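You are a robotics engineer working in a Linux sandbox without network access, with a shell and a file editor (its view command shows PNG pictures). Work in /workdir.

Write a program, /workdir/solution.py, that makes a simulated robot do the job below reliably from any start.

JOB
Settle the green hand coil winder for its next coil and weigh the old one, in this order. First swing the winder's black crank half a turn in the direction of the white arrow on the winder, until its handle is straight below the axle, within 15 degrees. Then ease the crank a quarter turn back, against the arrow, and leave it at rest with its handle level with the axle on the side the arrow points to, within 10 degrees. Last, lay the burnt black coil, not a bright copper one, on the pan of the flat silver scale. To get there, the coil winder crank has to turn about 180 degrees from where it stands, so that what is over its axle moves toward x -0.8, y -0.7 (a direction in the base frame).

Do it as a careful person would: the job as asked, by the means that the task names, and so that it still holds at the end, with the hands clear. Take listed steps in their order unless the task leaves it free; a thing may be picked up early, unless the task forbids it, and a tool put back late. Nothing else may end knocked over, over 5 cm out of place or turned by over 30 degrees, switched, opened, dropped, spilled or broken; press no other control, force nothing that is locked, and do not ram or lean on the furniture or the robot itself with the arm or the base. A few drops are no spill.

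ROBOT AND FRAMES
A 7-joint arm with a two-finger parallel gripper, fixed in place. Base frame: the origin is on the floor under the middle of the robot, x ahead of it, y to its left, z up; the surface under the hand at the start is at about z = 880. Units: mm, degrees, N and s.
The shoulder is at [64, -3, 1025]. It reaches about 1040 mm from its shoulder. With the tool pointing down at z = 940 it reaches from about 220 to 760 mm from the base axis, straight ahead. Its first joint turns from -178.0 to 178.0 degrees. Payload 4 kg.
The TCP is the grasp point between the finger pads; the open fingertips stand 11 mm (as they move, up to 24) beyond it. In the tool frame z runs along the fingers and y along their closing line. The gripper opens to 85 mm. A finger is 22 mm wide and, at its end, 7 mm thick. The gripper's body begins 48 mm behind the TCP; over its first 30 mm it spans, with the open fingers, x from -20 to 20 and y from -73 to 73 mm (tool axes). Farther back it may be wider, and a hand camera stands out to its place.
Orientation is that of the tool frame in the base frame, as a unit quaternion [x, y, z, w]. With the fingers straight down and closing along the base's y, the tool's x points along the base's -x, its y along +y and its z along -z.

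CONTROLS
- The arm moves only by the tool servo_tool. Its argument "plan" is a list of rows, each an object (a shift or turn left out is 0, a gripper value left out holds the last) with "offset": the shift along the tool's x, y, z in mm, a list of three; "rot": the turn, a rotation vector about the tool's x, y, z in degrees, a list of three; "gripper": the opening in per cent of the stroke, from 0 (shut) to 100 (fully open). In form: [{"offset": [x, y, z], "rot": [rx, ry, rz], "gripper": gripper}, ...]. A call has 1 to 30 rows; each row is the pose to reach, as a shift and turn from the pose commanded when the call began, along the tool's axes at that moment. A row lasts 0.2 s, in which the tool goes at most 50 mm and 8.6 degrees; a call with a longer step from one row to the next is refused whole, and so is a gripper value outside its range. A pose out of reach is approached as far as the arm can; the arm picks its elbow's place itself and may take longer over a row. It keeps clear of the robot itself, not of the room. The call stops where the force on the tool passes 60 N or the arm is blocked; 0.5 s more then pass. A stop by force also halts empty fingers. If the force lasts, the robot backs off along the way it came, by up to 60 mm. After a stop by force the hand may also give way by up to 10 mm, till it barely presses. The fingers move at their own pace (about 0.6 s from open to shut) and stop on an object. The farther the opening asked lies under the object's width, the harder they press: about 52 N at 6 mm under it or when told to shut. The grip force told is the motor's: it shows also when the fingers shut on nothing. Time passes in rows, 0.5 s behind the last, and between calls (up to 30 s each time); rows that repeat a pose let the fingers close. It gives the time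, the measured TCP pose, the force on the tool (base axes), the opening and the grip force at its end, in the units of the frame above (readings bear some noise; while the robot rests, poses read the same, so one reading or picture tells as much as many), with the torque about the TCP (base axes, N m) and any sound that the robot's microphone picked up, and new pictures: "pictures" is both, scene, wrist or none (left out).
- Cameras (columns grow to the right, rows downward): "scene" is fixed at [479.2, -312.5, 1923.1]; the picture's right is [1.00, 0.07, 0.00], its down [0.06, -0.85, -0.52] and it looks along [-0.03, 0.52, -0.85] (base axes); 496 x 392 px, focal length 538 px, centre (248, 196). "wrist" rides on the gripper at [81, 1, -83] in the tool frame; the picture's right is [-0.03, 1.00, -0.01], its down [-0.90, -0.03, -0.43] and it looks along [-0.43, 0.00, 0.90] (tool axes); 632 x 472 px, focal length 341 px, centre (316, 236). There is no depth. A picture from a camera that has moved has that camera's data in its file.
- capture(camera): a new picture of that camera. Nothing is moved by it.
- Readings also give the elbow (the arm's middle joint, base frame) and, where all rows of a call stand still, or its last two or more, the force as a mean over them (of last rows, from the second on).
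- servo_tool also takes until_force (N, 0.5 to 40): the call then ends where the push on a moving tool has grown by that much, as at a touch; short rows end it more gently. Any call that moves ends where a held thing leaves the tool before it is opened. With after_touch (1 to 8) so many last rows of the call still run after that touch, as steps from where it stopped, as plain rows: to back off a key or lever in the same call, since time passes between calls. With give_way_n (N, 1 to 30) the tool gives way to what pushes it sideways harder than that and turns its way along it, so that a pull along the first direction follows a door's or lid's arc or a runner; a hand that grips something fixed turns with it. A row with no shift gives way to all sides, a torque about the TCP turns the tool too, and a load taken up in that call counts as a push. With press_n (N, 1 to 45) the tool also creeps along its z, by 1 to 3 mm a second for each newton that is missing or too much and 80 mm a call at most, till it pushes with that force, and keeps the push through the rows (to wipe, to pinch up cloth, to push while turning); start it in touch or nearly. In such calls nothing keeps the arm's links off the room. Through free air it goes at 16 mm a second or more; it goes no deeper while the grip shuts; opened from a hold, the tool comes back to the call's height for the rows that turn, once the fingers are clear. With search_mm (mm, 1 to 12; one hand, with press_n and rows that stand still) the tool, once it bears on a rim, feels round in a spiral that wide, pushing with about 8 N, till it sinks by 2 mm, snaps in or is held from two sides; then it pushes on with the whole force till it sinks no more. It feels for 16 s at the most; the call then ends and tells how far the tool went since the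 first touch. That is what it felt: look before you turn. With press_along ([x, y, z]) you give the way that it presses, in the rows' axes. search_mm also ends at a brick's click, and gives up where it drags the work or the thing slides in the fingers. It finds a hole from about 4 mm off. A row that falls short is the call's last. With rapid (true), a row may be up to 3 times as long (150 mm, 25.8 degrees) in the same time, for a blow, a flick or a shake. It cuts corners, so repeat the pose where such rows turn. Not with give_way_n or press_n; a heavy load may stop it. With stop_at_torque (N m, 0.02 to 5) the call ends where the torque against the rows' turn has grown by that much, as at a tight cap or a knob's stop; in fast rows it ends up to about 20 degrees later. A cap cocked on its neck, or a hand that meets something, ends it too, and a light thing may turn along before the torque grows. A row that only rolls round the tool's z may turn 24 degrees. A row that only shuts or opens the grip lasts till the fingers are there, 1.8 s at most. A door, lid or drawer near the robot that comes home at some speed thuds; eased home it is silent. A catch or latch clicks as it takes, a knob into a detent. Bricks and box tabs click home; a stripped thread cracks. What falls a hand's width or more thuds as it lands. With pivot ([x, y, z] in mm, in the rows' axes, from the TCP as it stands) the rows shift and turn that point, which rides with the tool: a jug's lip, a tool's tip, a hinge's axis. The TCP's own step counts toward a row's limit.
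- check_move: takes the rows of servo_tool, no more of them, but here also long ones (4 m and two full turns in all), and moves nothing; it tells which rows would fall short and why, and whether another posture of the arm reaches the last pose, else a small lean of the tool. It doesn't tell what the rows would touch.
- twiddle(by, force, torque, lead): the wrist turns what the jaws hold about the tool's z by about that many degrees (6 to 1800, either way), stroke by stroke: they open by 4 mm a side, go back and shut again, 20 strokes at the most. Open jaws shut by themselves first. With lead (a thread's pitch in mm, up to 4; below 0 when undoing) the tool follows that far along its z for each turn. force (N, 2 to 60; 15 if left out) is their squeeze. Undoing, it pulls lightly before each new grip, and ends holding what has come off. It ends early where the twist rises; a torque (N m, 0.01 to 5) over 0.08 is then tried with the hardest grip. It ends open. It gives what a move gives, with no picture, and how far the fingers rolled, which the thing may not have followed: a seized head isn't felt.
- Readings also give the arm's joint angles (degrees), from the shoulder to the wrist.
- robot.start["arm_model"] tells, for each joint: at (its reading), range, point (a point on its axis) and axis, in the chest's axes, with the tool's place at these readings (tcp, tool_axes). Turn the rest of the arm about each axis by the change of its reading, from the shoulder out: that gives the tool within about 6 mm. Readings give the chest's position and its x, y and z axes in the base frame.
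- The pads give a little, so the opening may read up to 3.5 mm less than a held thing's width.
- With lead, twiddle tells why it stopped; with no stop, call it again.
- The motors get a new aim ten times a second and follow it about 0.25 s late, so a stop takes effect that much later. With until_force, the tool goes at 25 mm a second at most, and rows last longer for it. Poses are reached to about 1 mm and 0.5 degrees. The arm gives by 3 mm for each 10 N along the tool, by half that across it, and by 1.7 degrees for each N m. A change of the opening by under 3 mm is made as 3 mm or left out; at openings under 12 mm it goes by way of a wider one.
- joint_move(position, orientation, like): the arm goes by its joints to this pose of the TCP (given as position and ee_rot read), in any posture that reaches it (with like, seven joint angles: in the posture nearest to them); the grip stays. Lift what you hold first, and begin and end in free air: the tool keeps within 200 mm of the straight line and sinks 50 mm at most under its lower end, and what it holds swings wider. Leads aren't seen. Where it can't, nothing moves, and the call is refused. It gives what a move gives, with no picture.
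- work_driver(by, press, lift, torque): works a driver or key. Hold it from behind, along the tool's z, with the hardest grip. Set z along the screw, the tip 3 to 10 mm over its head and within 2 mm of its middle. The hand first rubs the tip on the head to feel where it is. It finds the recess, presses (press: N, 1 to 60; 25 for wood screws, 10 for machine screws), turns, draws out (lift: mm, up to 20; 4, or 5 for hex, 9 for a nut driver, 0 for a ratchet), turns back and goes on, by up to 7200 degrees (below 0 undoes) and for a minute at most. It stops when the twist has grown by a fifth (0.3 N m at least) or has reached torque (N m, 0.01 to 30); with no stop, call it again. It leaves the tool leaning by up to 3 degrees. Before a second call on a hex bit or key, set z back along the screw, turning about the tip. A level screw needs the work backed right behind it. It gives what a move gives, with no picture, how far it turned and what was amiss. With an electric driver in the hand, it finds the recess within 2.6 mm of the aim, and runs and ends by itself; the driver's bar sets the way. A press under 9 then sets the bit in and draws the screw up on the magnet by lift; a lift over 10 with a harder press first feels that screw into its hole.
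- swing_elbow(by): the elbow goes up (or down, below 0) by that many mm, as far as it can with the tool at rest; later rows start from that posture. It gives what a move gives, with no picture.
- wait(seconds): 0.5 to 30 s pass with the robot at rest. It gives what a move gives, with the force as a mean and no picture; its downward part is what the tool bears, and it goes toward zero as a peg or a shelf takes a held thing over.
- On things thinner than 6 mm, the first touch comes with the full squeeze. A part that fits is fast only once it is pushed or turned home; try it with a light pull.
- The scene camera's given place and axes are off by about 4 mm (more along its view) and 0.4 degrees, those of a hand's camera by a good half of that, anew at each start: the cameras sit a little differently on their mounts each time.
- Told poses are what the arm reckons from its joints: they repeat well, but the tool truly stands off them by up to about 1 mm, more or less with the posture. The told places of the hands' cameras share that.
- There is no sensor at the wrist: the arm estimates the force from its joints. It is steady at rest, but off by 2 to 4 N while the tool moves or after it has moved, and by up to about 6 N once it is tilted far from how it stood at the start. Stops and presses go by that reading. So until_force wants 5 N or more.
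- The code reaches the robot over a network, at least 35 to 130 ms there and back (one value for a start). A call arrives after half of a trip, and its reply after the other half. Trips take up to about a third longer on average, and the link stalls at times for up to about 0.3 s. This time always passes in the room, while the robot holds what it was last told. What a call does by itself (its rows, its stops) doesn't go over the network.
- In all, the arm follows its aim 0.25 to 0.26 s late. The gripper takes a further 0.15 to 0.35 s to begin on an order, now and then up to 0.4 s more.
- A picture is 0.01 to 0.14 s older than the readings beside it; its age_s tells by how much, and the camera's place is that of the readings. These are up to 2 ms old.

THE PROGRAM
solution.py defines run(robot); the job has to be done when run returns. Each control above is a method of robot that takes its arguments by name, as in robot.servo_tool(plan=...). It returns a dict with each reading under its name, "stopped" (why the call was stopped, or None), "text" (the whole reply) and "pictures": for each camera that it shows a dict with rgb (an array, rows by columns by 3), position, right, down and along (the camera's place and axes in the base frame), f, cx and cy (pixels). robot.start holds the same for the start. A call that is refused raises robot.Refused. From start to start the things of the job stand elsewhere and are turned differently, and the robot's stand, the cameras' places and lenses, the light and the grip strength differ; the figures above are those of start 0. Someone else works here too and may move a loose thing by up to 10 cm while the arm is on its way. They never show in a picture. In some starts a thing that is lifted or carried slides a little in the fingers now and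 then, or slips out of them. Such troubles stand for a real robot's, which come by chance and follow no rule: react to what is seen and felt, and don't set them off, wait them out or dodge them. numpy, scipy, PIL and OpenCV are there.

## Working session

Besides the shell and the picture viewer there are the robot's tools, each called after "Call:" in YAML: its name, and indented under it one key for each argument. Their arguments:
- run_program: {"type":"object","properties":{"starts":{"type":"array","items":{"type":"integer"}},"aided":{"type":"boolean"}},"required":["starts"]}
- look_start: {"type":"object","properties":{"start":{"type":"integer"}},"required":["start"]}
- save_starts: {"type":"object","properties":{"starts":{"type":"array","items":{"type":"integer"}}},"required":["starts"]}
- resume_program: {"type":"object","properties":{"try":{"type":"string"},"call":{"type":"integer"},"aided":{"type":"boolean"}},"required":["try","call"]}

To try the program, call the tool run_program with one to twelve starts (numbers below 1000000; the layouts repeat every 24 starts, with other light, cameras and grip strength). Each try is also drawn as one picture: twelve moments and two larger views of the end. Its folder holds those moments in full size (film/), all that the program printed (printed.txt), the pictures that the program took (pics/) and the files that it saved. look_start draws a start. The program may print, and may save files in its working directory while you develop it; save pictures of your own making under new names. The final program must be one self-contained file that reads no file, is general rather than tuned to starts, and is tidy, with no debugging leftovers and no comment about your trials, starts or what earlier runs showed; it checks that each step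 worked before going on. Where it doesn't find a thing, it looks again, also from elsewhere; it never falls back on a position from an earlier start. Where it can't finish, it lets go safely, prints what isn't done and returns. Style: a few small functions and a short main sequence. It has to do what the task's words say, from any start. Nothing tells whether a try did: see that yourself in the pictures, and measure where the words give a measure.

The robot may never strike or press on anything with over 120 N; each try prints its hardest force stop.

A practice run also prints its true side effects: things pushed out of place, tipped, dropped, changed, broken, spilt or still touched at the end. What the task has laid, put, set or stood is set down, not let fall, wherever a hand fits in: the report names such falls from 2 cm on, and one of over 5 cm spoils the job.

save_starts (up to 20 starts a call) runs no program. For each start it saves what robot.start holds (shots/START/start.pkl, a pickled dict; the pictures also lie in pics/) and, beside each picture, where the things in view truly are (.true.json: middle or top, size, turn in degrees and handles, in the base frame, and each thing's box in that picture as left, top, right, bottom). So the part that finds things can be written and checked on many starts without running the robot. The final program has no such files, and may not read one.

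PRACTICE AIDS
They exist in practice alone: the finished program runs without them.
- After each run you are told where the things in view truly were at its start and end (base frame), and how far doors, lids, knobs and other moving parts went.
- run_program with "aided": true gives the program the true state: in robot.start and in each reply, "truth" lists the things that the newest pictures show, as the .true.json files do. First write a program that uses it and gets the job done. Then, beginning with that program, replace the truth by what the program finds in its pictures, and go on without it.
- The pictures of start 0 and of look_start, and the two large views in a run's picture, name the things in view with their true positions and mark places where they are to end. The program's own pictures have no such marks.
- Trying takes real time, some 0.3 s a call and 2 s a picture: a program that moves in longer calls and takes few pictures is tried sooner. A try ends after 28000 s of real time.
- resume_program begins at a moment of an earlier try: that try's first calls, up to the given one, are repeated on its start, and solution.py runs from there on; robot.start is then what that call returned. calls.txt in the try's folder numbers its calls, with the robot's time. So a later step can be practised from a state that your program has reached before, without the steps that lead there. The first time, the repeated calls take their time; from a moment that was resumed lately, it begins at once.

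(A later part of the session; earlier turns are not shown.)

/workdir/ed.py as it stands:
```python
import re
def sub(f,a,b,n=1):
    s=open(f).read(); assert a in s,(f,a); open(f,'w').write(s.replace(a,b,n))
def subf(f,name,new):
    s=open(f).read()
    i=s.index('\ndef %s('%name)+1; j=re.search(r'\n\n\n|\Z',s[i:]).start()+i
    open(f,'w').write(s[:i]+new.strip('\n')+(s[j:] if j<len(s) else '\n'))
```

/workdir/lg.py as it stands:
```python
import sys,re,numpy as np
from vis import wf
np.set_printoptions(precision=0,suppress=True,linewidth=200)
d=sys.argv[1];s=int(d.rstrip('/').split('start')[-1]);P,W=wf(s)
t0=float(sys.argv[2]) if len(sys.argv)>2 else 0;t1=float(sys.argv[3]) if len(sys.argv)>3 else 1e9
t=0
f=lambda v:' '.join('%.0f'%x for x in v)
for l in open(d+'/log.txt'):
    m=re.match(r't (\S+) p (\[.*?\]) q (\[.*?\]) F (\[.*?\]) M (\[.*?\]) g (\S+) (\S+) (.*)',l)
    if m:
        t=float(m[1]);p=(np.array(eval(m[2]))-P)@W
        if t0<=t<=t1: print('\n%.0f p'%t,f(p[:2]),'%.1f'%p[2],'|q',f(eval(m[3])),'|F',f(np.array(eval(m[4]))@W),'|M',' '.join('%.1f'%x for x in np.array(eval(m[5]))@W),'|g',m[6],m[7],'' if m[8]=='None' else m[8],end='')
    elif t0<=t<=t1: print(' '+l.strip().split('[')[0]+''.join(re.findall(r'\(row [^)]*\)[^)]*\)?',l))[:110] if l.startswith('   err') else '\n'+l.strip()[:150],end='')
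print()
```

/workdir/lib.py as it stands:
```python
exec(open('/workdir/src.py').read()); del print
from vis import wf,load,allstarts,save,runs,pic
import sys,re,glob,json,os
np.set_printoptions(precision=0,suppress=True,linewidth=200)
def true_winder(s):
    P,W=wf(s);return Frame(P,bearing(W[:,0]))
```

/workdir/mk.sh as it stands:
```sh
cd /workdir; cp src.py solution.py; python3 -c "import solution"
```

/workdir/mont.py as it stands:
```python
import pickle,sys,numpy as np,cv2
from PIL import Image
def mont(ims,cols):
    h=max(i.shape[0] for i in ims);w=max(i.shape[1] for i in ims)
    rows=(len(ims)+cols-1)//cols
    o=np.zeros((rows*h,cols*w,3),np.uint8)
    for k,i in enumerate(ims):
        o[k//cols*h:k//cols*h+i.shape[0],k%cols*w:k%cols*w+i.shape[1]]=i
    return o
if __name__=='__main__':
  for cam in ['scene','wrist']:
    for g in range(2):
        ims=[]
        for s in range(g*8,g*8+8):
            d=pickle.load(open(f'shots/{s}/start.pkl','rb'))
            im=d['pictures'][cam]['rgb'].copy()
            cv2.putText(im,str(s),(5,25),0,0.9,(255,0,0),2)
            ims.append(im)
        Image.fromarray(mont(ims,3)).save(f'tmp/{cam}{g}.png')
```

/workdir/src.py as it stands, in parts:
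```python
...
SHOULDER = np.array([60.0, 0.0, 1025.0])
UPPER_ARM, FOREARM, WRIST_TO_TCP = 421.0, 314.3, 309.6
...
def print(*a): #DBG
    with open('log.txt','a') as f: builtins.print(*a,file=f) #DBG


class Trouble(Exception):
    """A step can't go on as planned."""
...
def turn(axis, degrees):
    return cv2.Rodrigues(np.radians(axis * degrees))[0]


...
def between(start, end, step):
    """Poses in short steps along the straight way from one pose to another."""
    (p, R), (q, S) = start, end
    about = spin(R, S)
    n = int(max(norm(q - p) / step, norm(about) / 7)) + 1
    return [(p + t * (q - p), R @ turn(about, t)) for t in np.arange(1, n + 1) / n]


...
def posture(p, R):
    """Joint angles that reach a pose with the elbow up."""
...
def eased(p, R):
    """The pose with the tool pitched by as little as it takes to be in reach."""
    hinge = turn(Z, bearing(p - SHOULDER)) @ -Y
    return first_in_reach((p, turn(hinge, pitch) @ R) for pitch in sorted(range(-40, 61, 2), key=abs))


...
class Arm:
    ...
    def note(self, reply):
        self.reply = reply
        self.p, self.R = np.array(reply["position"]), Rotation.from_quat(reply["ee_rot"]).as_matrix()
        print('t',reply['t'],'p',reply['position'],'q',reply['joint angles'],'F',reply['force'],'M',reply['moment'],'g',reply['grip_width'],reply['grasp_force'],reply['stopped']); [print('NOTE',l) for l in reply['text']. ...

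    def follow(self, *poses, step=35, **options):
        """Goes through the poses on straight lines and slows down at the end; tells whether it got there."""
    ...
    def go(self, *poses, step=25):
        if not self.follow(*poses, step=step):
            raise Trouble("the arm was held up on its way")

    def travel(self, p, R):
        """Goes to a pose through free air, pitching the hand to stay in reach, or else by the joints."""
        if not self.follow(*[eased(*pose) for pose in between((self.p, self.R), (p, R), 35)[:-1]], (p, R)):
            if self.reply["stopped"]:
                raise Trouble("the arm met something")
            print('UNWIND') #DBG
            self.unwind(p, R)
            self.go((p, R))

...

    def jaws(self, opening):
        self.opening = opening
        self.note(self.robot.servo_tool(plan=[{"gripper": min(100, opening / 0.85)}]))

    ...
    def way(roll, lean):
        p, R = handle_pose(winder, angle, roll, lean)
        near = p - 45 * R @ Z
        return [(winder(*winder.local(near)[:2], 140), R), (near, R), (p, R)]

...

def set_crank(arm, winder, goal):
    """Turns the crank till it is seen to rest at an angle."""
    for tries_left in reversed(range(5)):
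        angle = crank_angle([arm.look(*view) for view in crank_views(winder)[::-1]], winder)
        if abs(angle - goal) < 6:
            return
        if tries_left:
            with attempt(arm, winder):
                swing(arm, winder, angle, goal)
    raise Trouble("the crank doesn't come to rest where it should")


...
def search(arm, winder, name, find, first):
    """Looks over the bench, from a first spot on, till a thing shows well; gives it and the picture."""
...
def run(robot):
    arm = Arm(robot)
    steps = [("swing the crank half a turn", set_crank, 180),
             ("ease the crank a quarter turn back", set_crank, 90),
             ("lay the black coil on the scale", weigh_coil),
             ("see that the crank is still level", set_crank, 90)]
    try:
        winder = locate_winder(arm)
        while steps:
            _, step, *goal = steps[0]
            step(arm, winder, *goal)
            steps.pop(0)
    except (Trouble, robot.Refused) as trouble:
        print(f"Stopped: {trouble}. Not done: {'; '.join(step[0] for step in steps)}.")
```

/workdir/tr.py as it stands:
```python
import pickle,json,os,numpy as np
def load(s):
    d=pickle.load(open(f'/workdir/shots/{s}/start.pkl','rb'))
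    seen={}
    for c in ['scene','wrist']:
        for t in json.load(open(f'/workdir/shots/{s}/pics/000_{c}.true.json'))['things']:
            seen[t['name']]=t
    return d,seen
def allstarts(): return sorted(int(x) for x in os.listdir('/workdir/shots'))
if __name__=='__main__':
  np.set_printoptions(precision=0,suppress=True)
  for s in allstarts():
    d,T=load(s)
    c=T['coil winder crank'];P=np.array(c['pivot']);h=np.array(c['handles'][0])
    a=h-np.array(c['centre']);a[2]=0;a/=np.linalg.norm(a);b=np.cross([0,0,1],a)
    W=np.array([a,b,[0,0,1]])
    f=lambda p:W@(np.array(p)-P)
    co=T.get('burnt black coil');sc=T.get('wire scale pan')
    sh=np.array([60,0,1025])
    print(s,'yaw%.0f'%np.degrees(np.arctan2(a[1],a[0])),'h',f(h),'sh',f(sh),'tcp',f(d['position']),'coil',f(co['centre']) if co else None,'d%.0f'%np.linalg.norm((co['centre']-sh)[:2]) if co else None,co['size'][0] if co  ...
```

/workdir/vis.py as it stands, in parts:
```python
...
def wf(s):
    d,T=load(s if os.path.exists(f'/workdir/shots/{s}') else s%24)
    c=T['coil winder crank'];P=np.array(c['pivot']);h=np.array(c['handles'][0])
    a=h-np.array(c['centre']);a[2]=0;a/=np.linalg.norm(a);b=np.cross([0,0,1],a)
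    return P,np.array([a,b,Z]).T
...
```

Call:
resume_program:
  try: "035_start1024"
  call: 66

```text
start 1024: the program ran to its end; ended at 140 s after 10 calls; force stops 0; side effects: none; picture: runs/037_start1024/film.png
truly, at the start (base frame, mm): coil winder crank middle [393.0, 204.0, 1061.0], turned to 0.0 degrees (shut 0.0, open 360.0); burnt black coil middle [736.0, 355.0, 890.0], turned 153.0 degrees; wire scale pan top [522.0, -293.0, 903.0], turned -98.0 degrees; wire scale tare button middle [411.0, -334.0, 904.0], slid to -0.0 (shut 0.0, open 2.0); wire scale middle [504.0, -290.0, 894.0], turned -98.0 degrees
truly, at the end (base frame, mm): coil winder crank middle [386.0, 204.0, 1055.0], turned to 89.4 degrees (shut 0.0, open 360.0); burnt black coil middle [736.0, 355.0, 890.0], turned 153.0 degrees; wire scale pan top [522.0, -293.0, 903.0], turned -98.0 degrees; winder wire reel middle [631.0, 237.0, 985.0], turned to 89.4 degrees (shut 0.0, open 360.0); tin varnish cup middle [622.0, 627.0, 930.0], turned 84.0 degrees; varnish brush middle [404.0, 514.0, 893.0], turned 155.0 degrees
truly, parts that move: coil winder crank turns from 0 (shut) to 360 (open) degrees: 0 at the start, 0 to 179.7 on the way, 89.4 at the end; wire scale tare button slides from 0 (shut) to 2 (open) mm: -0 at the start, -0 to -0 on the way, -0 at the end; winder wire reel turns from 0 (shut) to 360 (open) degrees: 0 at the start, 0 to 179.7 on the way, 89.4 at the end
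```

```bash
cd /workdir && python3 lg.py runs/037_start1024 | cut -c1-150
```

```text
118 p -244 256 181.3 |q 25 44 -49 17 45 96 -11 |F -1 1 0 |M 0.1 -0.1 -0.1 |g 32.4 0.1 
121 p -244 256 181.6 |q 32 40 -1 18 2 94 -4 |F 0 1 -2 |M 0.0 -0.0 -0.1 |g 32.8 0.1 
like [32. 40.  0. 19.  2. 93. -4.]
122 p -244 256 181.1 |q 32 40 -1 18 2 94 -4 |F -0 1 -1 |M 0.0 -0.0 -0.2 |g 32.8 0.2 
like [32. 40.  0. 19.  2. 93. -4.]
125 p -244 257 181.2 |q 26 44 -48 16 44 97 -10 |F -0 1 0 |M 0.1 0.0 -0.2 |g 32.8 0.1 
like [ 32.  40. -50.  19.  52.  93.  -4.]
128 p -244 256 181.0 |q 32 41 -2 18 3 94 -4 |F -1 0 0 |M -0.2 -0.1 -0.3 |g 32.8 0.1 
like [32. 40.  0. 19.  2. 93. -4.]
129 p -244 256 181.3 |q 34 40 11 18 -8 94 -2 |F -0 0 0 |M 0.2 -0.0 -0.2 |g 32.8 0.0 
like [ 32.  40.  15.  19. -13.  93.  -4.]
WAY room [35, 35, 34, 31] tilt 18 yaw -4
132 p -282 324 33.9 |q 35 53 15 20 -12 84 -2 |F -0 2 1 |M -0.1 -0.2 0.0 |g 32.4 0.1  err 1.1 0.4 
134 p -282 323 -112.6 |q 36 57 14 36 -11 69 -0 |F -0 2 1 |M -0.2 -0.1 -0.1 |g 32.4 0.0  err 0.6 0.2 
[36.1, 57.1, 13.5, 36.3, -11.0, 69.4, -0.4]
138 p -281 323 33.9 |q 34 53 13 19 -11 85 -2 |F 0 0 -0 |M 0.0 0.1 -0.1 |g 32.4 0.0  err 0.9 0.5 
140 p -245 255 181.6 |q 35 39 13 21 -9 92 -2 |F -0 2 -0 |M -0.1 0.0 -0.1 |g 32.8 0.0  err 1.1 0.3 
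```

```bash
cd /workdir && for s in 1022 1026; do python3 lg.py runs/035_start$s | grep "^[0-9]\|REF\|UNW" | sed -E 's/\|F.*//' | awk '{k=$3" "$4" "$7" "$9; if(k!=o) print; o=k}' | awk 'NR<6||NR%3==0' | tr '\n' ';'; echo; echo; done
```

```text
0 p 21 -152 189.6 |q 13 3 -9 69 0 108 158 ;6 p 21 -152 189.8 |q 17 3 -4 69 0 108 0 ;15 p 20 -51 165.2 |q 36 16 4 69 35 111 -164 ;15 p 20 -50 165.3 |q 36 16 4 69 34 111 -164 ;17 p 100 -50 165.6 |q 32 -12 5 94 29 86 -158 ;18 p 111 -54 158.8 |q 29 -14 3 97 29 85 -157 ;26 p 128 -1 79.1 |q 0 0 20 93 -9 83 -112 ;31 p 128 -57 56.5 |q -6 -29 -11 129 15 43 -140 ;36 p 128 -56 57.2 |q -9 19 28 89 -28 110 -100 ;45 p 129 -82 0.2 |q -16 28 32 104 -37 109 -88 ;55 p 126 -2 -81.6 |q -10 10 32 123 -43 59 -64 ;65 p 111 -54 159.1 |q 25 -14 1 97 28 84 -156 ;71 p 31 -48 164.0 |q 29 16 -2 68 32 111 -160 ;79 p 127 -3 -79.8 |q -30 9 9 122 -39 56 -69 ;87 p 130 -60 -57.1 |q -28 3 10 125 -36 63 -76 ;96 p 128 -90 140.2 |q -5 -10 -8 91 5 92 -135 ;106 p 358 72 208.9 |q 45 -14 72 72 19 98 -16 ;116 p -59 267 201.6 |q 145 -37 114 43 47 82 -17 ;125 p -92 421 -118.1 |q 145 -54 150 70 15 15 14 ;139 p 457 131 -88.2 |q 38 -31 107 137 32 -5 13 ;150 p 457 130 179.7 |q 13 -31 56 100 18 50 10 ;158 p 111 -54 158.9 |q -31 -18 -34 96 12 77 -136 ;

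0 p -50 -14 189.9 |q 40 5 0 64 0 111 140 ;5 p -50 -14 189.9 |q 45 5 6 64 -1 111 1 ;12 p 28 -26 165.8 |q 49 -0 4 76 13 112 -138 ;13 p 27 -26 165.7 |q 49 -0 4 76 13 112 -138 ;15 p 95 -49 157.3 |q 43 -24 0 96 16 94 -136 ;16 p 111 -44 165.0 |q 42 -27 -0 97 18 93 -135 ;23 p 128 3 80.4 |q 30 -10 18 98 3 92 -109 ;29 p 127 -57 60.8 |q 20 -34 12 118 -3 74 -103 ;37 p 129 -80 -3.6 |q 21 -30 17 126 -5 72 -100 ;46 p 128 -52 -51.3 |q 16 -6 43 128 -23 75 -62 ;59 p 128 2 145.5 |q 33 -9 20 85 3 103 -108 ;65 p 42 -22 173.2 |q 32 -3 -13 78 16 110 -138 ;71 p 128 6 141.0 |q 18 -8 8 85 1 102 -106 ;79 p 128 5 -78.9 |q -2 6 26 123 -30 72 -55 ;87 p 129 -54 -56.5 |q 2 -5 30 128 -24 75 -60 ;97 p 137 -79 181.1 |q 13 -19 10 86 -7 110 -102 ;106 p 353 78 211.7 |q 21 -4 50 69 4 99 -4 ;115 p -195 286 203.5 |q 34 33 17 28 -13 91 4 ;123 p -299 335 -114.0 |q 37 46 11 63 -18 42 18 ;139 p -194 286 201.0 |q 35 32 18 29 -13 90 4 ;145 p -334 255 181.2 |q 51 41 23 21 -5 86 -23 ;153 p -373 292 -144.2 |q 55 54 23 56 -6 46 -26 ;169 p 314 48 233.8 |q 72 -20 64 64 26 116 -26 ;182 p 129 95 219.3 |q 81 -16 49 74 22 99 -21 ;187 p 171 141 181.3 |q 78 -12 64 77 16 91 -16 ;199 p 365 43 -86.1 |q 55 -38 75 124 35 55 14 ;213 p 316 49 234.6 |q 43 -7 62 63 8 111 -8 ;220 p 43 -23 173.6 |q 10 -4 -32 77 15 109 -135 ;
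```

View /workdir/runs/035_start1026/film.png

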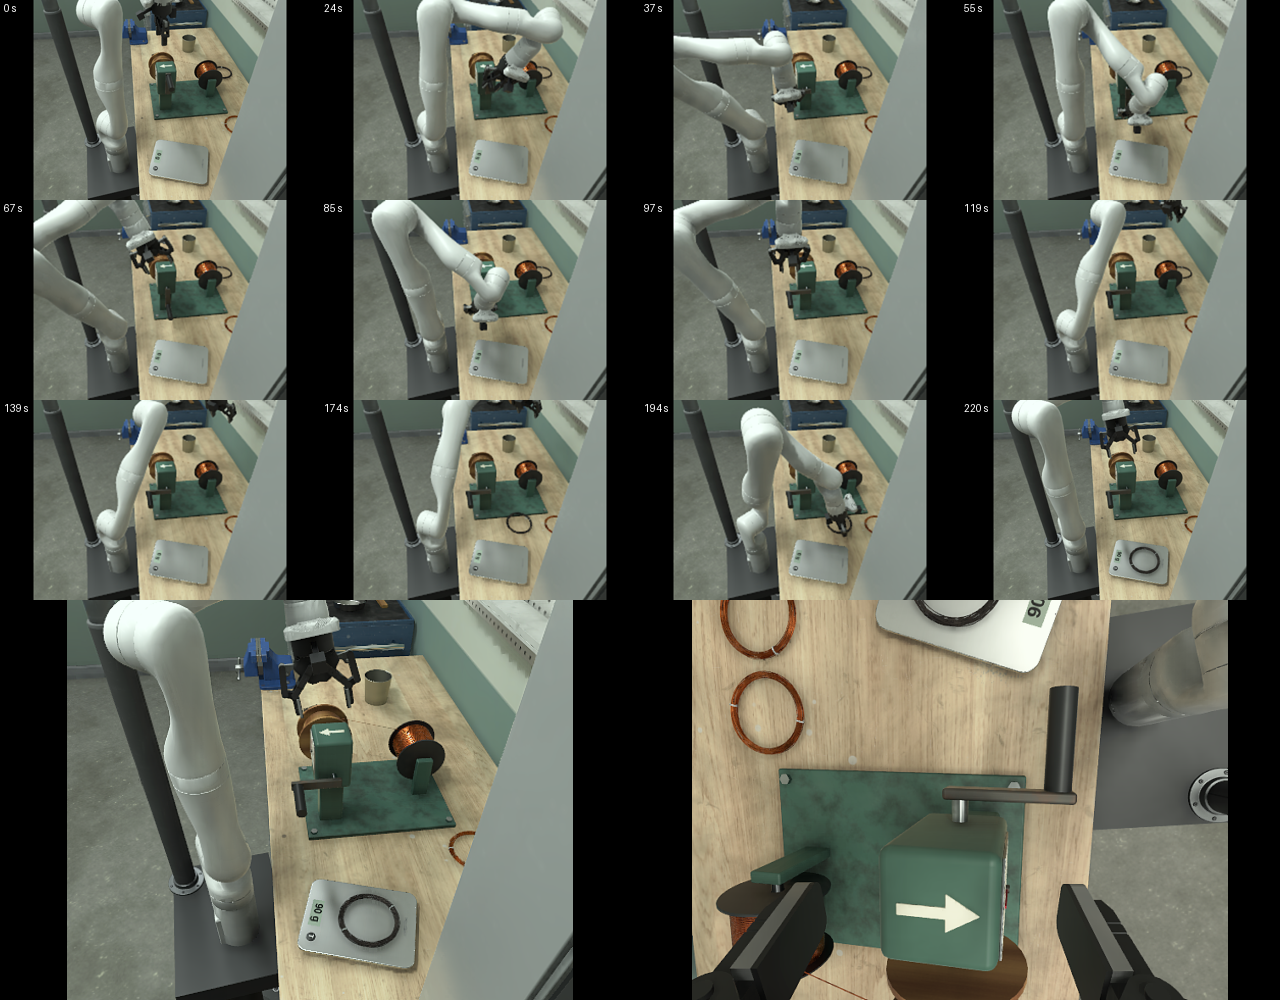

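```bash
cd /workdir && cat > dev.py <<'E'
import glob,re,sys
from lib import *
import builtins; print=builtins.print
def fk(q):
    A=turn(Z,q[0])@turn(Y,q[1]); e=SHOULDER+UPPER_ARM*A@Z
    B=A@turn(Z,-q[2])@turn(Y,q[3]); w=e+FOREARM*B@Z
    C=B@turn(Z,-q[4])@turn(Y,q[5])@turn(Z,180-q[6]); return w+WRIST_TO_TCP*C@Z,C
if __name__=='__main__':
  res=[]
  for f in sorted(glob.glob('/workdir/runs/03[345]*/log.txt')):
    for l in open(f):
        if l.startswith('t '):
            q=np.array(eval(re.search(r' q (\[.*?\])',l)[1]));p=eval(re.search(r' p (\[.*?\])',l)[1])
            if p[2]>1190 and abs(q[2])>10:
                P,R=fk(q);q0=posture(P,R)
                d=max((fk(q+t*(q0-q))[0]-P for t in np.linspace(0,1,9)),key=norm)
                res.append((norm(d),abs(q[2]),d.round(),q.round(),q0.round(),norm(P-p),f[14:28]))
  for lo in range(10,130,10):
    r=[x for x in res if lo<=x[1]<lo+10]
    if r: print(lo,len(r),*max(r,key=lambda x:x[0])[2:])
E
python3 dev.py
```

```text
10 292 [-6.  1.  1.] [  29.  -27.   16.  102.   13.   74. -101.] [-10. -24.   0. 102.  -6.  73. -78.] 3.552351744287609 035_start1024/
20 203 [180. -26. 424.] [   7.   18.   21.   48.  172.  -97. -175.] [-5. 17.  0. 48.  0. 97. -0.] 4.152399074065333 033_start124/l
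30 104 [  35. -232.   90.] [ -62.   -1.  -38.  103.  119.  -48. -100.] [-23.  -1.   0. 103. -61.  48.  79.] 7.92686249813974 033_start124/l
40 80 [-20.   2.  15.] [ 83. -17.  50.  74.  23.  99. -22.] [ 2. -8.  0. 74.  0. 95.  1.] 10.52540039356041 035_start1026/
50 43 [-101.  -80.   81.] [-90. -50. -51.  73. -28. 112. -64.] [  50.    6.    0.   73.   26.  111. -132.] 10.743998149650302 034_start1011/
60 12 [-34.  31.  40.] [ 71. -23.  64.  70.  30. 107. -29.] [-37.  -2.   0.  70.  -1.  98.   2.] 12.769534139260783 035_start1026/
70 4 [-47.   9.  48.] [111. -23.  74.  70.  24. 115. 153.] [  -4.    2.    0.   70.   -0.  108. -176.] 14.884598794624328 034_start1008/
80 4 [211. -60. 343.] [ 58.  18.  83.  66. 152. -90. -23.] [  3.   7.   0.  66.  -1.  85. 137.] 15.796456910802057 033_start196/l
90 3 [-102.   55.  180.] [112. -32.  97.  76.  40.  51. -10.] [-23.  15.   0.  76. -24.  46.  34.] 19.010630462792733 035_start1022/
100 2 [-9.  1. 11.] [126.  -4. 108.  70.   4. 109.  24.] [ 11.   1.   0.  70.  -0. 109.  29.] 20.328440834482585 033_start244/l
110 6 [-294.   12.  397.] [166. -43. 116.  28.  53.  87. -11.] [ 0. 38.  0. 28. -1. 80.  2.] 21.091554649602553 035_start1022/
120 2 [ 257. -190.  290.] [  47.   44.  126.   66.  110. -118. -175.] [  5.   6.   0.  66.  -0.  85. -39.] 21.73596210566746 033_start196/l
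```

```bash
cd /workdir && python3 - <<'E'
from ed import *
s=open('src.py').read()
i=s.index('    def travel(self, p, R):'); j=s.index('    def jaws(self, opening):')
s=s[:i]+'''    def by_joints(self, p, R):
        """Takes a pose with the elbow as upright as may be; tells whether there was a way."""
        try:
            self.note(self.robot.joint_move(position=p.tolist(), like=posture(p, R).tolist(),
                                            orientation=Rotation.from_matrix(R).as_quat().tolist()))
        except self.robot.Refused:
            print('REFUSED') #DBG
            return False
        return True

    def unwind(self, p, R):
        """Unrolls the wrist and takes a pose by the joints."""
        roll = self.reply["joint angles"][6]
        self.follow(*[(self.p, self.R @ turn(Z, roll * part)) for part in (0.5, 1)])
        if not self.by_joints(p, R):
            self.follow((p, R))
            self.by_joints(p, R)

    def travel(self, p, R):
        """Goes to a pose through free air, pitching the hand to stay in reach, and sets the elbow upright."""
        if not self.follow(*[eased(*pose) for pose in between((self.p, self.R), (p, R), 35)[:-1]], (p, R)):
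            if self.reply["stopped"]:
                raise Trouble("the arm met something")
            print('UNWIND') #DBG
            self.unwind(p, R)
            self.go((p, R))
        _, _, swivel, _, _, wrist_bend, _ = self.reply["joint angles"]
        if abs(swivel) > 10 and not (wrist_bend > 0 and self.by_joints(p, R)):
            print('SWING') #DBG
            self.note(self.robot.swing_elbow(by=150))

    def come_over(self, way):
        """Follows a way down as far as its last pose but one."""
        self.travel(*way[0])
        self.go(*way[1:-1])

    def touch_down(self, p, R):
        """Lowers the hand through a pose till it meets something."""
        self.follow((p + 22 * Z, R), (p - 15 * Z, R), step=3, until_force=7)
        print('TOUCH %.1f/%d'%(self.p[2]-p[2],self.reply["joint angles"][2])) #DBG

'''+s[j:]
open('src.py','w').write(s)
sub('src.py','if abs(angle - goal) < 6:','if abs(angle - goal) < 5:')
E
sh mk.sh; grep HANDLE runs/035_start1025/log.txt runs/034_start1013/log.txt runs/035_start1031/log.txt runs/035_start1024/log.txt; python3 lg.py runs/035_start1025 90 125 | cut -c1-120 | grep -A1 -B1 "g 2[0-9]\."
```

```text
runs/035_start1025/log.txt:HANDLE [ 1.481e+02 -1.000e-01  8.140e+01] ang 0.1 0.398
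runs/035_start1025/log.txt:HANDLE [147.4  -9.6 -73.9] ang 172.6 0.436
runs/035_start1025/log.txt:HANDLE [148.1  -3.1 -75.3] ang 177.7 0.432
runs/035_start1025/log.txt:HANDLE [148.1  -2.8 -75.7] ang 177.9 0.440
runs/035_start1025/log.txt:HANDLE [147.1 -77.7  -5.8] ang 94.2 0.462
runs/035_start1025/log.txt:HANDLE [147.4 -77.6  -5.3] ang 93.9 0.467
runs/034_start1013/log.txt:HANDLE [149.    0.9  80.1] ang -0.7 0.400
runs/034_start1013/log.txt:HANDLE [148.8  -8.8 -79. ] ang 173.6 0.469
runs/034_start1013/log.txt:HANDLE [149.   -2.1 -78.8] ang 178.5 0.468
runs/034_start1013/log.txt:HANDLE [149.3  -2.1 -79.5] ang 178.5 0.473
runs/034_start1013/log.txt:HANDLE [148.7 -78.4  -4.8] ang 93.5 0.477
runs/034_start1013/log.txt:HANDLE [148.4 -78.6  -5. ] ang 93.6 0.485
runs/035_start1031/log.txt:HANDLE [145.8  -0.3  80.1] ang 0.2 0.374
runs/035_start1031/log.txt:HANDLE [145.7  -0.4 -74.5] ang 179.7 0.411
runs/035_start1031/log.txt:HANDLE [146.1  -0.3 -75.3] ang 179.8 0.402
runs/035_start1031/log.txt:HANDLE [145.4 -77.4  -2.2] ang 91.6 0.444
runs/035_start1031/log.txt:HANDLE [145.5 -77.3  -1.8] ang 91.3 0.449
runs/035_start1024/log.txt:HANDLE [155.1   0.9  78.6] ang -0.7 0.439
runs/035_start1024/log.txt:HANDLE [154.2  -0.3 -86.3] ang 179.8 0.497
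runs/035_start1024/log.txt:HANDLE [154.2  -0.5 -85.1] ang 179.6 0.500
runs/035_start1024/log.txt:HANDLE [154.1 -82.5  -2.1] ang 91.5 0.513
runs/035_start1024/log.txt:HANDLE [154.1 -80.8 -20. ] ang 103.9 0.525
runs/035_start1024/log.txt:HANDLE [154.6 -82.8  -4. ] ang 92.7 0.494
98 p 130 -4 -83.0 |q -141 51 -51 108 -39 50 20 |F 1 -4 1 |M 0.2 0.0 -0.0 |g 45.4 0.0  err 0.2 0.3 
100 p 130 -3 -80.3 |q -141 50 -51 108 -39 50 20 |F 3 -2 5 |M 0.4 0.3 0.1 |g 21.6 23.7 
102 p 130 -55 -57.5 |q -117 31 -31 90 -18 76 -29 |F 3 6 6 |M 0.2 0.7 -0.3 |g 21.6 23.2  err 3.6 0.9 
104 p 130 -55 -57.4 |q -117 31 -31 90 -18 76 -29 |F 3 -1 -1 |M 0.2 0.5 0.0 |g 45.4 0.0 
105 p 130 -62 -62.7 |q -138 22 -40 116 -40 50 6 |F 3 -3 -0 |M 0.4 0.3 0.2 |g 45.4 0.2  err 5.5 0.8 
107 p 130 -57 -56.1 |q -138 22 -40 115 -40 51 5 |F 2 11 14 |M 0.6 0.5 -0.2 |g 21.6 28.8 
110 p 130 -79 -7.1 |q -104 23 -29 83 0 87 -52 |F 3 15 1 |M 0.3 0.7 -0.8 |g 21.6 28.6  err 4.7 0.9 
111 p 130 -79 -7.0 |q -104 23 -29 83 -0 87 -53 |F 3 -0 -1 |M -0.0 0.4 -0.0 |g 45.4 0.0 
```

```bash
cd /workdir && cat > reg.py <<'E'
import glob,re,numpy as np
T={'033':{124:90.3,196:90.0,220:90.3,244:88.6},'034':{1008:89.4,1009:87.3,1010:91.1,1011:89,1013:95.1,1014:90.9,1015:89.4,1016:88.3,1017:89.5,1018:90.1,1019:95.6,1020:93.1},
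'035':{1021:90.9,1022:90.3,1023:89.9,1024:88.9,1025:97.1,1026:90.4,1027:91.1,1028:92.7,1029:90.3,1030:90.6,1031:94}}
from vis import wf
rows=[]
for r,d in T.items():
  for s,t in d.items():
    L=open(f'runs/{r}_start{s}/log.txt').read()
    H=[np.array(m.split(),float) for m in re.findall(r'HANDLE \[(.*?)\]',L)]
    W=np.array(eval(re.search(r'WINDER (\[.*?\])',L)[1])); P,R=wf(s)
    e=H[-1];a=np.degrees(np.arctan2(-e[1],e[2]))
    k=np.hypot(e[0],e[1])/170;b=np.degrees(np.arctan2(-e[1],e[2]-85.5*(1-k)))
    rows.append((a-t,b-t,k,e[0],e[1],H[2][2],*((W-P)@R)))
    print(s,'raw %.1f norm %.1f k %.3f x %.1f y %.1f zb %.1f  dW %.1f %.1f %.1f'%rows[-1])
rows=np.array(rows);print(rows.mean(0).round(2),rows.std(0).round(2));print(np.polyfit(rows[:,2]-1,rows[:,0],1))
E
python3 reg.py
```

```text
124 raw -1.6 norm -1.5 k 0.999 x 149.5 y -80.5 zb -77.6  dW 1.0 -2.8 -4.1
196 raw 0.4 norm 1.4 k 0.983 x 147.3 y -78.8 zb -79.5  dW -0.4 -1.2 -0.5
220 raw -0.0 norm -0.4 k 1.006 x 150.8 y -80.7 zb -81.3  dW -2.4 -2.3 -1.5
244 raw 1.4 norm 2.2 k 0.987 x 147.8 y -79.3 zb -81.5  dW -0.7 -0.3 0.8
1008 raw 0.3 norm 0.9 k 0.990 x 148.4 y -79.3 zb -79.1  dW 1.4 0.9 -0.3
1009 raw 0.8 norm 0.9 k 0.998 x 149.7 y -80.0 zb -81.2  dW -0.3 0.5 0.6
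1010 raw 0.4 norm 1.1 k 0.989 x 148.4 y -79.2 zb -81.0  dW 0.1 -0.8 0.7
1011 raw 1.2 norm 1.8 k 0.990 x 148.7 y -78.8 zb -81.4  dW -1.1 -3.3 0.6
1013 raw -1.5 norm -0.7 k 0.988 x 148.4 y -78.6 zb -78.8  dW 0.1 -1.8 -0.5
1014 raw 0.7 norm 1.3 k 0.989 x 147.9 y -80.1 zb -75.8  dW 0.8 -0.3 0.6
1015 raw -0.3 norm 1.1 k 0.978 x 146.7 y -78.4 zb -78.8  dW 1.6 0.6 -0.1
1016 raw 1.3 norm 0.4 k 1.015 x 152.3 y -81.2 zb -83.9  dW 1.7 1.2 2.0
1017 raw 0.2 norm 0.6 k 0.994 x 149.1 y -79.4 zb -82.0  dW 2.2 0.1 1.0
1018 raw 0.2 norm 0.4 k 0.997 x 149.3 y -80.3 zb -80.6  dW -1.2 -0.4 0.4
1019 raw -0.7 norm -0.3 k 0.994 x 149.2 y -79.4 zb -78.2  dW 2.7 -2.4 -0.5
1020 raw -1.4 norm -1.3 k 0.997 x 149.5 y -79.8 zb -78.1  dW 3.1 -1.5 -2.8
1021 raw -0.5 norm 1.2 k 0.972 x 145.5 y -78.4 zb -77.6  dW 0.4 -0.5 -0.5
1022 raw -0.7 norm 0.1 k 0.988 x 148.2 y -79.2 zb -80.0  dW 0.8 -2.2 -0.4
1023 raw -1.5 norm -1.8 k 1.003 x 150.7 y -79.9 zb -79.7  dW 0.6 -2.7 -1.2
1024 raw 3.9 norm 2.0 k 1.032 x 154.6 y -82.8 zb -85.1  dW -5.8 -2.1 1.9
1025 raw -3.2 norm -1.9 k 0.980 x 147.4 y -77.6 zb -75.3  dW 2.5 -2.9 -3.2
1026 raw 1.7 norm 2.9 k 0.981 x 146.8 y -79.0 zb -80.6  dW 0.6 0.6 1.1
1027 raw -1.2 norm -0.9 k 0.995 x 149.2 y -79.8 zb -79.5  dW 2.7 -1.0 -0.9
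1028 raw 0.3 norm 0.9 k 0.991 x 148.3 y -79.9 zb -82.2  dW -1.2 -2.2 0.4
1029 raw 1.5 norm 1.8 k 0.995 x 149.0 y -80.1 zb -80.8  dW -1.8 -1.0 0.3
1030 raw -0.1 norm 1.0 k 0.983 x 147.4 y -78.8 zb -81.3  dW 0.9 0.3 0.7
1031 raw -2.7 norm -0.7 k 0.969 x 145.5 y -77.3 zb -75.3  dW 3.5 -0.5 -1.9
[-4.0000e-02  4.6000e-01  9.9000e-01  1.4873e+02 -7.9500e+01 -7.9860e+01
  4.3000e-01 -1.0400e+00 -2.7000e-01] [1.44 1.25 0.01 1.88 1.09 2.32 1.94 1.29 1.43]
[57.03409249  0.41476768]
```

```bash
cd /workdir && python3 - <<'E'
from ed import *
sub('src.py','''def set_crank(arm, winder, goal):
    """Turns the crank till it is seen to rest at an angle."""''','''def set_crank(arm, winder, goal, within):
    """Turns the crank till it is seen to rest within so many degrees of an angle."""''')
sub('src.py','if abs(angle - goal) < 5:','if abs(angle - goal) < within:')
sub('src.py','set_crank, 180),','set_crank, 180, 7),')
sub('src.py','quarter turn back", set_crank, 90),','quarter turn back", set_crank, 90, 4),')
sub('src.py','still level", set_crank, 90)]','still level", set_crank, 90, 6)]')
E
cat > an.py <<'E'
import sys,glob,re
for d in sorted(glob.glob('/workdir/runs/'+sys.argv[1]+'*'),key=lambda d:int(d.split('start')[-1])):
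    o=[];j3=0;F=0
    for l in open(d+'/log.txt'):
        if l.startswith('t '):
            q=eval(re.search(r' q (\[.*?\])',l)[1]);j3=max(j3,abs(q[2]))
            if q[5]<0 and 'FLIP' not in o: o.append('FLIP')
            if 'left the tool' in l: o.append('LOST@'+l.split()[1])
            elif 'stopped' in l and 'as much as was asked' not in l: o.append('STOP@'+l.split()[1]+l.split('stopped')[1][:50])
        elif l.startswith('   err'):
            if 'out of reach' in l: o.append('SHORT:'+re.search(r'\(row[^;]*',l)[0][:30])
        elif l.startswith('HANDLE'): o.append('H%.0f'%(float(l.split('ang ')[1].split()[0])%360))
        elif l.startswith('WAY'): o.append('W%d'%min(eval(re.search(r'\[.*\]',l)[0])))
        elif l.startswith('DRAG'): o.append('DRAG')
        elif l.startswith('DONE'): o.append('DONE')
        elif l.startswith('Attempt'): o.append('<'+l.strip()[24:40]+'>')
        elif l.startswith('TOUCH'): o.append('T'+l.split()[1])
        elif not l.startswith(('WINDER','ACROSS','TRUE','ARROW','COIL','SCALE','CUP','BRUSH','NOTE heard: thud')): o.append(re.sub(' +',' ',l.strip())[:90])
    print(d.split('start')[-1]+': j%d'%j3,' '.join(o[1:]))
E
sh mk.sh
```

```text
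(no output)
```

Call:
run_program:
  starts: [1024,1022,1026,1011,1025,268,1048,1035]

```text
start 1024: the program ran to its end; ended at 185 s after 98 calls; force stops 0; side effects: none; picture: runs/038_start1024/film.png
truly, at the start (base frame, mm): coil winder crank middle [393.0, 204.0, 1061.0], turned to 0.0 degrees (shut 0.0, open 360.0); burnt black coil middle [736.0, 355.0, 890.0], turned 153.0 degrees; wire scale pan top [522.0, -293.0, 903.0], turned -98.0 degrees; wire scale tare button middle [411.0, -334.0, 904.0], slid to -0.0 (shut 0.0, open 2.0); wire scale middle [504.0, -290.0, 894.0], turned -98.0 degrees
truly, at the end (base frame, mm): coil winder crank middle [386.0, 204.0, 1055.0], turned to 89.8 degrees (shut 0.0, open 360.0); burnt black coil middle [521.0, -289.0, 908.0], turned 103.0 degrees; winder wire reel middle [631.0, 237.0, 985.0], turned to 89.8 degrees (shut 0.0, open 360.0)
truly, parts that move: coil winder crank turns from 0 (shut) to 360 (open) degrees: 0 at the start, 0 to 179 on the way, 89.8 at the end; wire scale tare button slides from 0 (shut) to 2 (open) mm: -0 at the start, -0 to -0 on the way, -0 at the end; winder wire reel turns from 0 (shut) to 360 (open) degrees: 0 at the start, 0 to 179 on the way, 89.8 at the end; turn counter hand turns from 0 (shut) to 360 (open) degrees: 0 at the start, 0 to 1.8 on the way, 0.9 at the end; socket switch turns from -7 (shut) to 7 (open) degrees: -7 at the start, -7 to -7 on the way, -7 at the end

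start 1022: the program ran to its end; ended at 243 s after 130 calls; force stops 0; side effects: none; picture: runs/038_start1022/film.png
truly, at the start (base frame, mm): coil winder crank middle [550.0, 101.0, 1050.0], turned to 0.0 degrees (shut 0.0, open 360.0); burnt black coil middle [870.0, -130.0, 879.0], turned -169.0 degrees; wire scale pan top [309.0, -358.0, 892.0], turned -144.0 degrees; turn counter hand middle [453.0, 59.0, 1087.0], turned to 0.0 degrees (shut 0.0, open 360.0)
truly, at the end (base frame, mm): coil winder crank middle [546.0, 106.0, 1044.0], turned to 89.2 degrees (shut 0.0, open 360.0); burnt black coil middle [308.0, -355.0, 897.0], turned 129.0 degrees; turn counter hand middle [452.0, 58.0, 1087.0], turned to 0.9 degrees (shut 0.0, open 360.0); winder wire reel middle [743.0, -44.0, 974.0], turned to 89.2 degrees (shut 0.0, open 360.0)
truly, parts that move: coil winder crank turns from 0 (shut) to 360 (open) degrees: 0 at the start, 0 to 179.2 on the way, 89.2 at the end; turn counter hand turns from 0 (shut) to 360 (open) degrees: 0 at the start, 0 to 1.8 on the way, 0.9 at the end; winder wire reel turns from 0 (shut) to 360 (open) degrees: 0 at the start, 0 to 179.2 on the way, 89.2 at the end; socket switch turns from -7 (shut) to 7 (open) degrees: -7 at the start, -7 to -7 on the way, -7 at the end; wire scale tare button slides from 0 (shut) to 2 (open) mm: -0 at the start, -0 to -0 on the way, -0 at the end; right side bench drawer slides from 0 (shut) to 415 (open) mm: 0 at the start, 0 to 0 on the way, 0 at the end; baking oven door turns from 0 (shut) to 110 (open) degrees: 0 at the start, 0 to 0 on the way, 0 at the end

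start 1026: the program ran to its end; ended at 311 s after 171 calls; force stops 0; side effects: none; picture: runs/038_start1026/film.png
truly, at the start (base frame, mm): coil winder crank middle [330.0, 258.0, 1065.0], turned to 0.0 degrees (shut 0.0, open 360.0); burnt black coil middle [726.0, 375.0, 894.0], turned -113.0 degrees; wire scale pan top [313.0, -151.0, 907.0], turned -115.0 degrees; turn counter hand middle [276.0, 167.0, 1102.0], turned to 0.0 degrees (shut 0.0, open 360.0); winder wire reel middle [571.0, 252.0, 989.0], turned to 0.0 degrees (shut 0.0, open 360.0)
truly, at the end (base frame, mm): coil winder crank middle [324.0, 259.0, 1059.0], turned to 90.6 degrees (shut 0.0, open 360.0); burnt black coil middle [313.0, -149.0, 912.0], turned -180.0 degrees; wire scale pan top [314.0, -151.0, 907.0], turned -115.0 degrees; turn counter hand middle [276.0, 167.0, 1102.0], turned to 0.9 degrees (shut 0.0, open 360.0); winder wire reel middle [571.0, 252.0, 989.0], turned to 90.6 degrees (shut 0.0, open 360.0); wire scale middle [297.0, -144.0, 898.0], turned -115.0 degrees; wire scale tare button middle [196.0, -158.0, 908.0], slid to -0.0 (shut 0.0, open 2.0)
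truly, parts that move: coil winder crank turns from 0 (shut) to 360 (open) degrees: 0 at the start, -2 to 183.7 on the way, 90.6 at the end; turn counter hand turns from 0 (shut) to 360 (open) degrees: 0 at the start, 0 to 1.8 on the way, 0.9 at the end; winder wire reel turns from 0 (shut) to 360 (open) degrees: 0 at the start, -2 to 183.7 on the way, 90.6 at the end; wire scale tare button slides from 0 (shut) to 2 (open) mm: -0 at the start, -0 to -0 on the way, -0 at the end

start 1011: the program ran to its end; ended at 242 s after 131 calls; force stops 0; side effects: none; picture: runs/038_start1011/film.png
truly, at the start (base frame, mm): coil winder crank middle [362.0, 279.0, 1050.0], turned to 0.0 degrees (shut 0.0, open 360.0); burnt black coil middle [731.0, 360.0, 879.0], turned 155.0 degrees; wire scale pan top [498.0, -224.0, 892.0], turned -100.0 degrees; turn counter hand middle [325.0, 179.0, 1087.0], turned to 0.0 degrees (shut 0.0, open 360.0); winder wire reel middle [600.0, 316.0, 974.0], turned to 0.0 degrees (shut 0.0, open 360.0)
truly, at the end (base frame, mm): coil winder crank middle [356.0, 279.0, 1044.0], turned to 88.3 degrees (shut 0.0, open 360.0); burnt black coil middle [492.0, -228.0, 897.0], turned 94.0 degrees; wire scale pan top [498.0, -224.0, 892.0], turned -100.0 degrees; turn counter hand middle [325.0, 179.0, 1087.0], turned to 0.9 degrees (shut 0.0, open 360.0); winder wire reel middle [600.0, 316.0, 974.0], turned to 88.3 degrees (shut 0.0, open 360.0)
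truly, parts that move: coil winder crank turns from 0 (shut) to 360 (open) degrees: 0 at the start, 0 to 176 on the way, 88.3 at the end; turn counter hand turns from 0 (shut) to 360 (open) degrees: 0 at the start, 0 to 1.8 on the way, 0.9 at the end; winder wire reel turns from 0 (shut) to 360 (open) degrees: 0 at the start, 0 to 176 on the way, 88.3 at the end; wire scale tare button slides from 0 (shut) to 2 (open) mm: -0 at the start, -0 to -0 on the way, -0 at the end; socket switch turns from -7 (shut) to 7 (open) degrees: -7 at the start, -7 to -7 on the way, -7 at the end; second socket switch turns from -7 (shut) to 7 (open) degrees: 7 at the start, 7 to 7 on the way, 7 at the end; right side bench drawer slides from 0 (shut) to 415 (open) mm: 0 at the start, 0 to 0 on the way, 0 at the end; baking oven door turns from 0 (shut) to 110 (open) degrees: 0 at the start, 0 to 0 on the way, 0 at the end

start 1025: the program ran to its end; ended at 482 s after 232 calls; force stops 0; side effects: varnish brush was pushed out of place; picture: runs/038_start1025/film.png
truly, at the start (base frame, mm): coil winder crank middle [351.0, -258.0, 1056.0], turned to 0.0 degrees (shut 0.0, open 360.0); burnt black coil middle [695.0, -286.0, 885.0], turned 98.0 degrees; wire scale pan top [136.0, -723.0, 897.0], turned -140.0 degrees; turn counter hand middle [256.0, -307.0, 1093.0], turned to 0.0 degrees (shut 0.0, open 360.0)
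truly, at the end (base frame, mm): coil winder crank middle [347.0, -255.0, 1046.0], turned to 124.8 degrees (shut 0.0, open 360.0); burnt black coil middle [412.0, -447.0, 897.0], turned 53.0 degrees; wire scale pan top [136.0, -723.0, 897.0], turned -140.0 degrees; socket switch middle [384.0, -986.0, 1187.0], turned to -7.0 degrees (shut -7.0, open 7.0); second socket switch middle [365.0, -1009.0, 1186.0], turned to 7.0 degrees (shut -7.0, open 7.0); wound copper coil middle [436.0, -769.0, 885.0], turned 98.0 degrees; wire scale middle [124.0, -709.0, 888.0], turned -140.0 degrees; wound copper coil middle [366.0, -887.0, 885.0], turned 108.0 degrees; wire scale tare button middle [27.0, -679.0, 899.0], slid to -0.0 (shut 0.0, open 2.0)
truly, parts that move: coil winder crank turns from 0 (shut) to 360 (open) degrees: 0 at the start, 0 to 177.1 on the way, 124.8 at the end; turn counter hand turns from 0 (shut) to 360 (open) degrees: 0 at the start, 0 to 1.8 on the way, 1 at the end; winder wire reel turns from 0 (shut) to 360 (open) degrees: 0 at the start, 0 to 177.1 on the way, 124.8 at the end; wire scale tare button slides from 0 (shut) to 2 (open) mm: -0 at the start, -0 to -0 on the way, -0 at the end; left side bench drawer slides from 0 (shut) to 415 (open) mm: 0 at the start, 0 to 0 on the way, 0 at the end; socket switch turns from -7 (shut) to 7 (open) degrees: -7 at the start, -7 to -7 on the way, -7 at the end; second socket switch turns from -7 (shut) to 7 (open) degrees: 7 at the start, 7 to 7 on the way, 7 at the end

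start 268: the program ran to its end; ended at 274 s after 138 calls; force stops 0; side effects: none; picture: runs/038_start268/film.png
truly, at the start (base frame, mm): coil winder crank middle [534.0, 364.0, 1054.0], turned to 0.0 degrees (shut 0.0, open 360.0); burnt black coil middle [887.0, 747.0, 883.0], turned 115.0 degrees; wire scale pan top [618.0, -43.0, 895.0], turned -77.0 degrees; wire scale tare button middle [530.0, -120.0, 897.0], slid to -0.0 (shut 0.0, open 2.0)
truly, at the end (base frame, mm): coil winder crank middle [527.0, 363.0, 1047.0], turned to 90.6 degrees (shut 0.0, open 360.0); burnt black coil middle [616.0, -43.0, 901.0], turned 31.0 degrees; wire scale pan top [619.0, -43.0, 895.0], turned -77.0 degrees; turn counter hand middle [499.0, 263.0, 1091.0], turned to 0.9 degrees (shut 0.0, open 360.0); winder wire reel middle [771.0, 408.0, 978.0], turned to 90.6 degrees (shut 0.0, open 360.0); wire scale middle [601.0, -47.0, 886.0], turned -77.0 degrees
truly, parts that move: coil winder crank turns from 0 (shut) to 360 (open) degrees: 0 at the start, 0 to 173.5 on the way, 90.6 at the end; wire scale tare button slides from 0 (shut) to 2 (open) mm: -0 at the start, -0 to -0 on the way, -0 at the end; winder wire reel turns from 0 (shut) to 360 (open) degrees: 0 at the start, 0 to 173.5 on the way, 90.6 at the end; turn counter hand turns from 0 (shut) to 360 (open) degrees: 0 at the start, 0 to 1.7 on the way, 0.9 at the end; vice jaw slides from 0 (shut) to 80 (open) mm: -0 at the start, -0 to -0 on the way, -0 at the end; vice screw bar turns from 0 (shut) to 200 (open) degrees: -0 at the start, -0 to -0 on the way, -0 at the end

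start 1048: the program ran to its end; ended at 181 s after 97 calls; force stops 0; side effects: none; picture: runs/038_start1048/film.png
truly, at the start (base frame, mm): coil winder crank middle [393.0, 204.0, 1061.0], turned to 0.0 degrees (shut 0.0, open 360.0); burnt black coil middle [736.0, 355.0, 890.0], turned 153.0 degrees; wire scale pan top [522.0, -293.0, 903.0], turned -98.0 degrees; wire scale tare button middle [411.0, -334.0, 904.0], slid to -0.0 (shut 0.0, open 2.0); wire scale middle [504.0, -290.0, 894.0], turned -98.0 degrees
truly, at the end (base frame, mm): coil winder crank middle [386.0, 204.0, 1055.0], turned to 91.4 degrees (shut 0.0, open 360.0); burnt black coil middle [517.0, -298.0, 908.0], turned 105.0 degrees; wire scale pan top [522.0, -293.0, 903.0], turned -98.0 degrees; winder wire reel middle [631.0, 237.0, 985.0], turned to 91.4 degrees (shut 0.0, open 360.0)
truly, parts that move: coil winder crank turns from 0 (shut) to 360 (open) degrees: 0 at the start, -0.5 to 182.9 on the way, 91.4 at the end; wire scale tare button slides from 0 (shut) to 2 (open) mm: -0 at the start, -0 to -0 on the way, -0 at the end; winder wire reel turns from 0 (shut) to 360 (open) degrees: 0 at the start, -0.5 to 182.9 on the way, 91.4 at the end; turn counter hand turns from 0 (shut) to 360 (open) degrees: 0 at the start, 0 to 1.8 on the way, 0.9 at the end; socket switch turns from -7 (shut) to 7 (open) degrees: -7 at the start, -7 to -7 on the way, -7 at the end

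start 1035: the program ran to its end; ended at 173 s after 96 calls; force stops 0; side effects: none; picture: runs/038_start1035/film.png
truly, at the start (base frame, mm): coil winder crank middle [362.0, 279.0, 1050.0], turned to 0.0 degrees (shut 0.0, open 360.0); burnt black coil middle [731.0, 360.0, 879.0], turned 155.0 degrees; wire scale pan top [499.0, -224.0, 892.0], turned -100.0 degrees; wire scale tare button middle [387.0, -260.0, 893.0], slid to -0.0 (shut 0.0, open 2.0); wire scale middle [481.0, -221.0, 883.0], turned -100.0 degrees
truly, at the end (base frame, mm): coil winder crank middle [356.0, 279.0, 1044.0], turned to 90.4 degrees (shut 0.0, open 360.0); burnt black coil middle [498.0, -222.0, 897.0], turned 79.0 degrees; turn counter hand middle [324.0, 179.0, 1087.0], turned to 0.9 degrees (shut 0.0, open 360.0); winder wire reel middle [600.0, 316.0, 974.0], turned to 90.4 degrees (shut 0.0, open 360.0)
truly, parts that move: coil winder crank turns from 0 (shut) to 360 (open) degrees: 0 at the start, 0 to 179.3 on the way, 90.4 at the end; wire scale tare button slides from 0 (shut) to 2 (open) mm: -0 at the start, -0 to -0 on the way, -0 at the end; winder wire reel turns from 0 (shut) to 360 (open) degrees: 0 at the start, 0 to 179.3 on the way, 90.4 at the end; turn counter hand turns from 0 (shut) to 360 (open) degrees: 0 at the start, 0 to 1.8 on the way, 0.9 at the end; socket switch turns from -7 (shut) to 7 (open) degrees: -7 at the start, -7 to -7 on the way, -7 at the end; second socket switch turns from -7 (shut) to 7 (open) degrees: 7 at the start, 7 to 7 on the way, 7 at the end; baking oven door turns from 0 (shut) to 110 (open) degrees: 0 at the start, 0 to 0 on the way, 0 at the end
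```

```bash
cd /workdir && python3 an.py 038
```

```text
268: j38 H173 H174 H90 W-40 W-40 W46 T-3.9/6 W25 DRAG T0.4/13 W-11 W24 T-0.7/6 DRAG W28 T0.8/-8 W48 T24.7/7 DONE H91
1011: j71 H177 H176 H88 W25 T-0.9/-12 W33 LOST@142.0 <load didn't get > W25 T-0.9/-10 W30 LOST@180.0 <load didn't get > W21 T-9.4/0 W69 T23.7/12 DONE H89
1022: j74 H179 H180 H90 W25 T-0.2/-15 W29 FLIP LOST@144.7 <load didn't get > W37 T0.2/1 W91 LOST@187.6 <load didn't get > W64 T0.6/5 W86 T24.9/14 DONE H89
1024: j60 H179 H179 H93 W31 T-0.3/0 W97 T29.7/13 DONE H92
1025: j34 H173 H177 H177 H93 W48 <coil has moved.> W25 T3.2/-1 W31 LOST@191.2 <load didn't get > W25 T3.2/-6 W29 LOST@226.9 <load didn't get > W27 T2.9/-2 W39 LOST@262.0 <load didn't get > W37 T3.3/-6 W42 LOST@299.7 <load didn't get > W-3 W-1 W31 T-3.3/0 W25 LOST@364.0 <load didn't get > W28 T-3.0/0 W30 LOST@386.5 <load didn't get > W31 T-3.1/2 W30 DRAG <load didn't get > T113.0/16 Stopped: the brush is nowhere to be seen. Not done: lay the black coil on the scale; see t
1026: j69 H182 H183 H93 W25 T-1.0/-4 W36 SHIFT [34. 12. 0.] T30.9/55 W30 T8.1/-3 W25 LOST@190.2 <load didn't get > W43 T7.3/6 W29 T21.9/9 W26 T7.2/1 W33 LOST@246.0 <load didn't get > W30 <coil has moved.> W32 T8.0/-1 W30 T22.7/0 DONE H93
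1035: j72 H179 H179 H89 W24 T0.4/-12 W31 T23.1/14 DONE H90
1048: j55 H182 H182 H92 W25 T0.3/0 W95 T30.9/12 DONE H92
```

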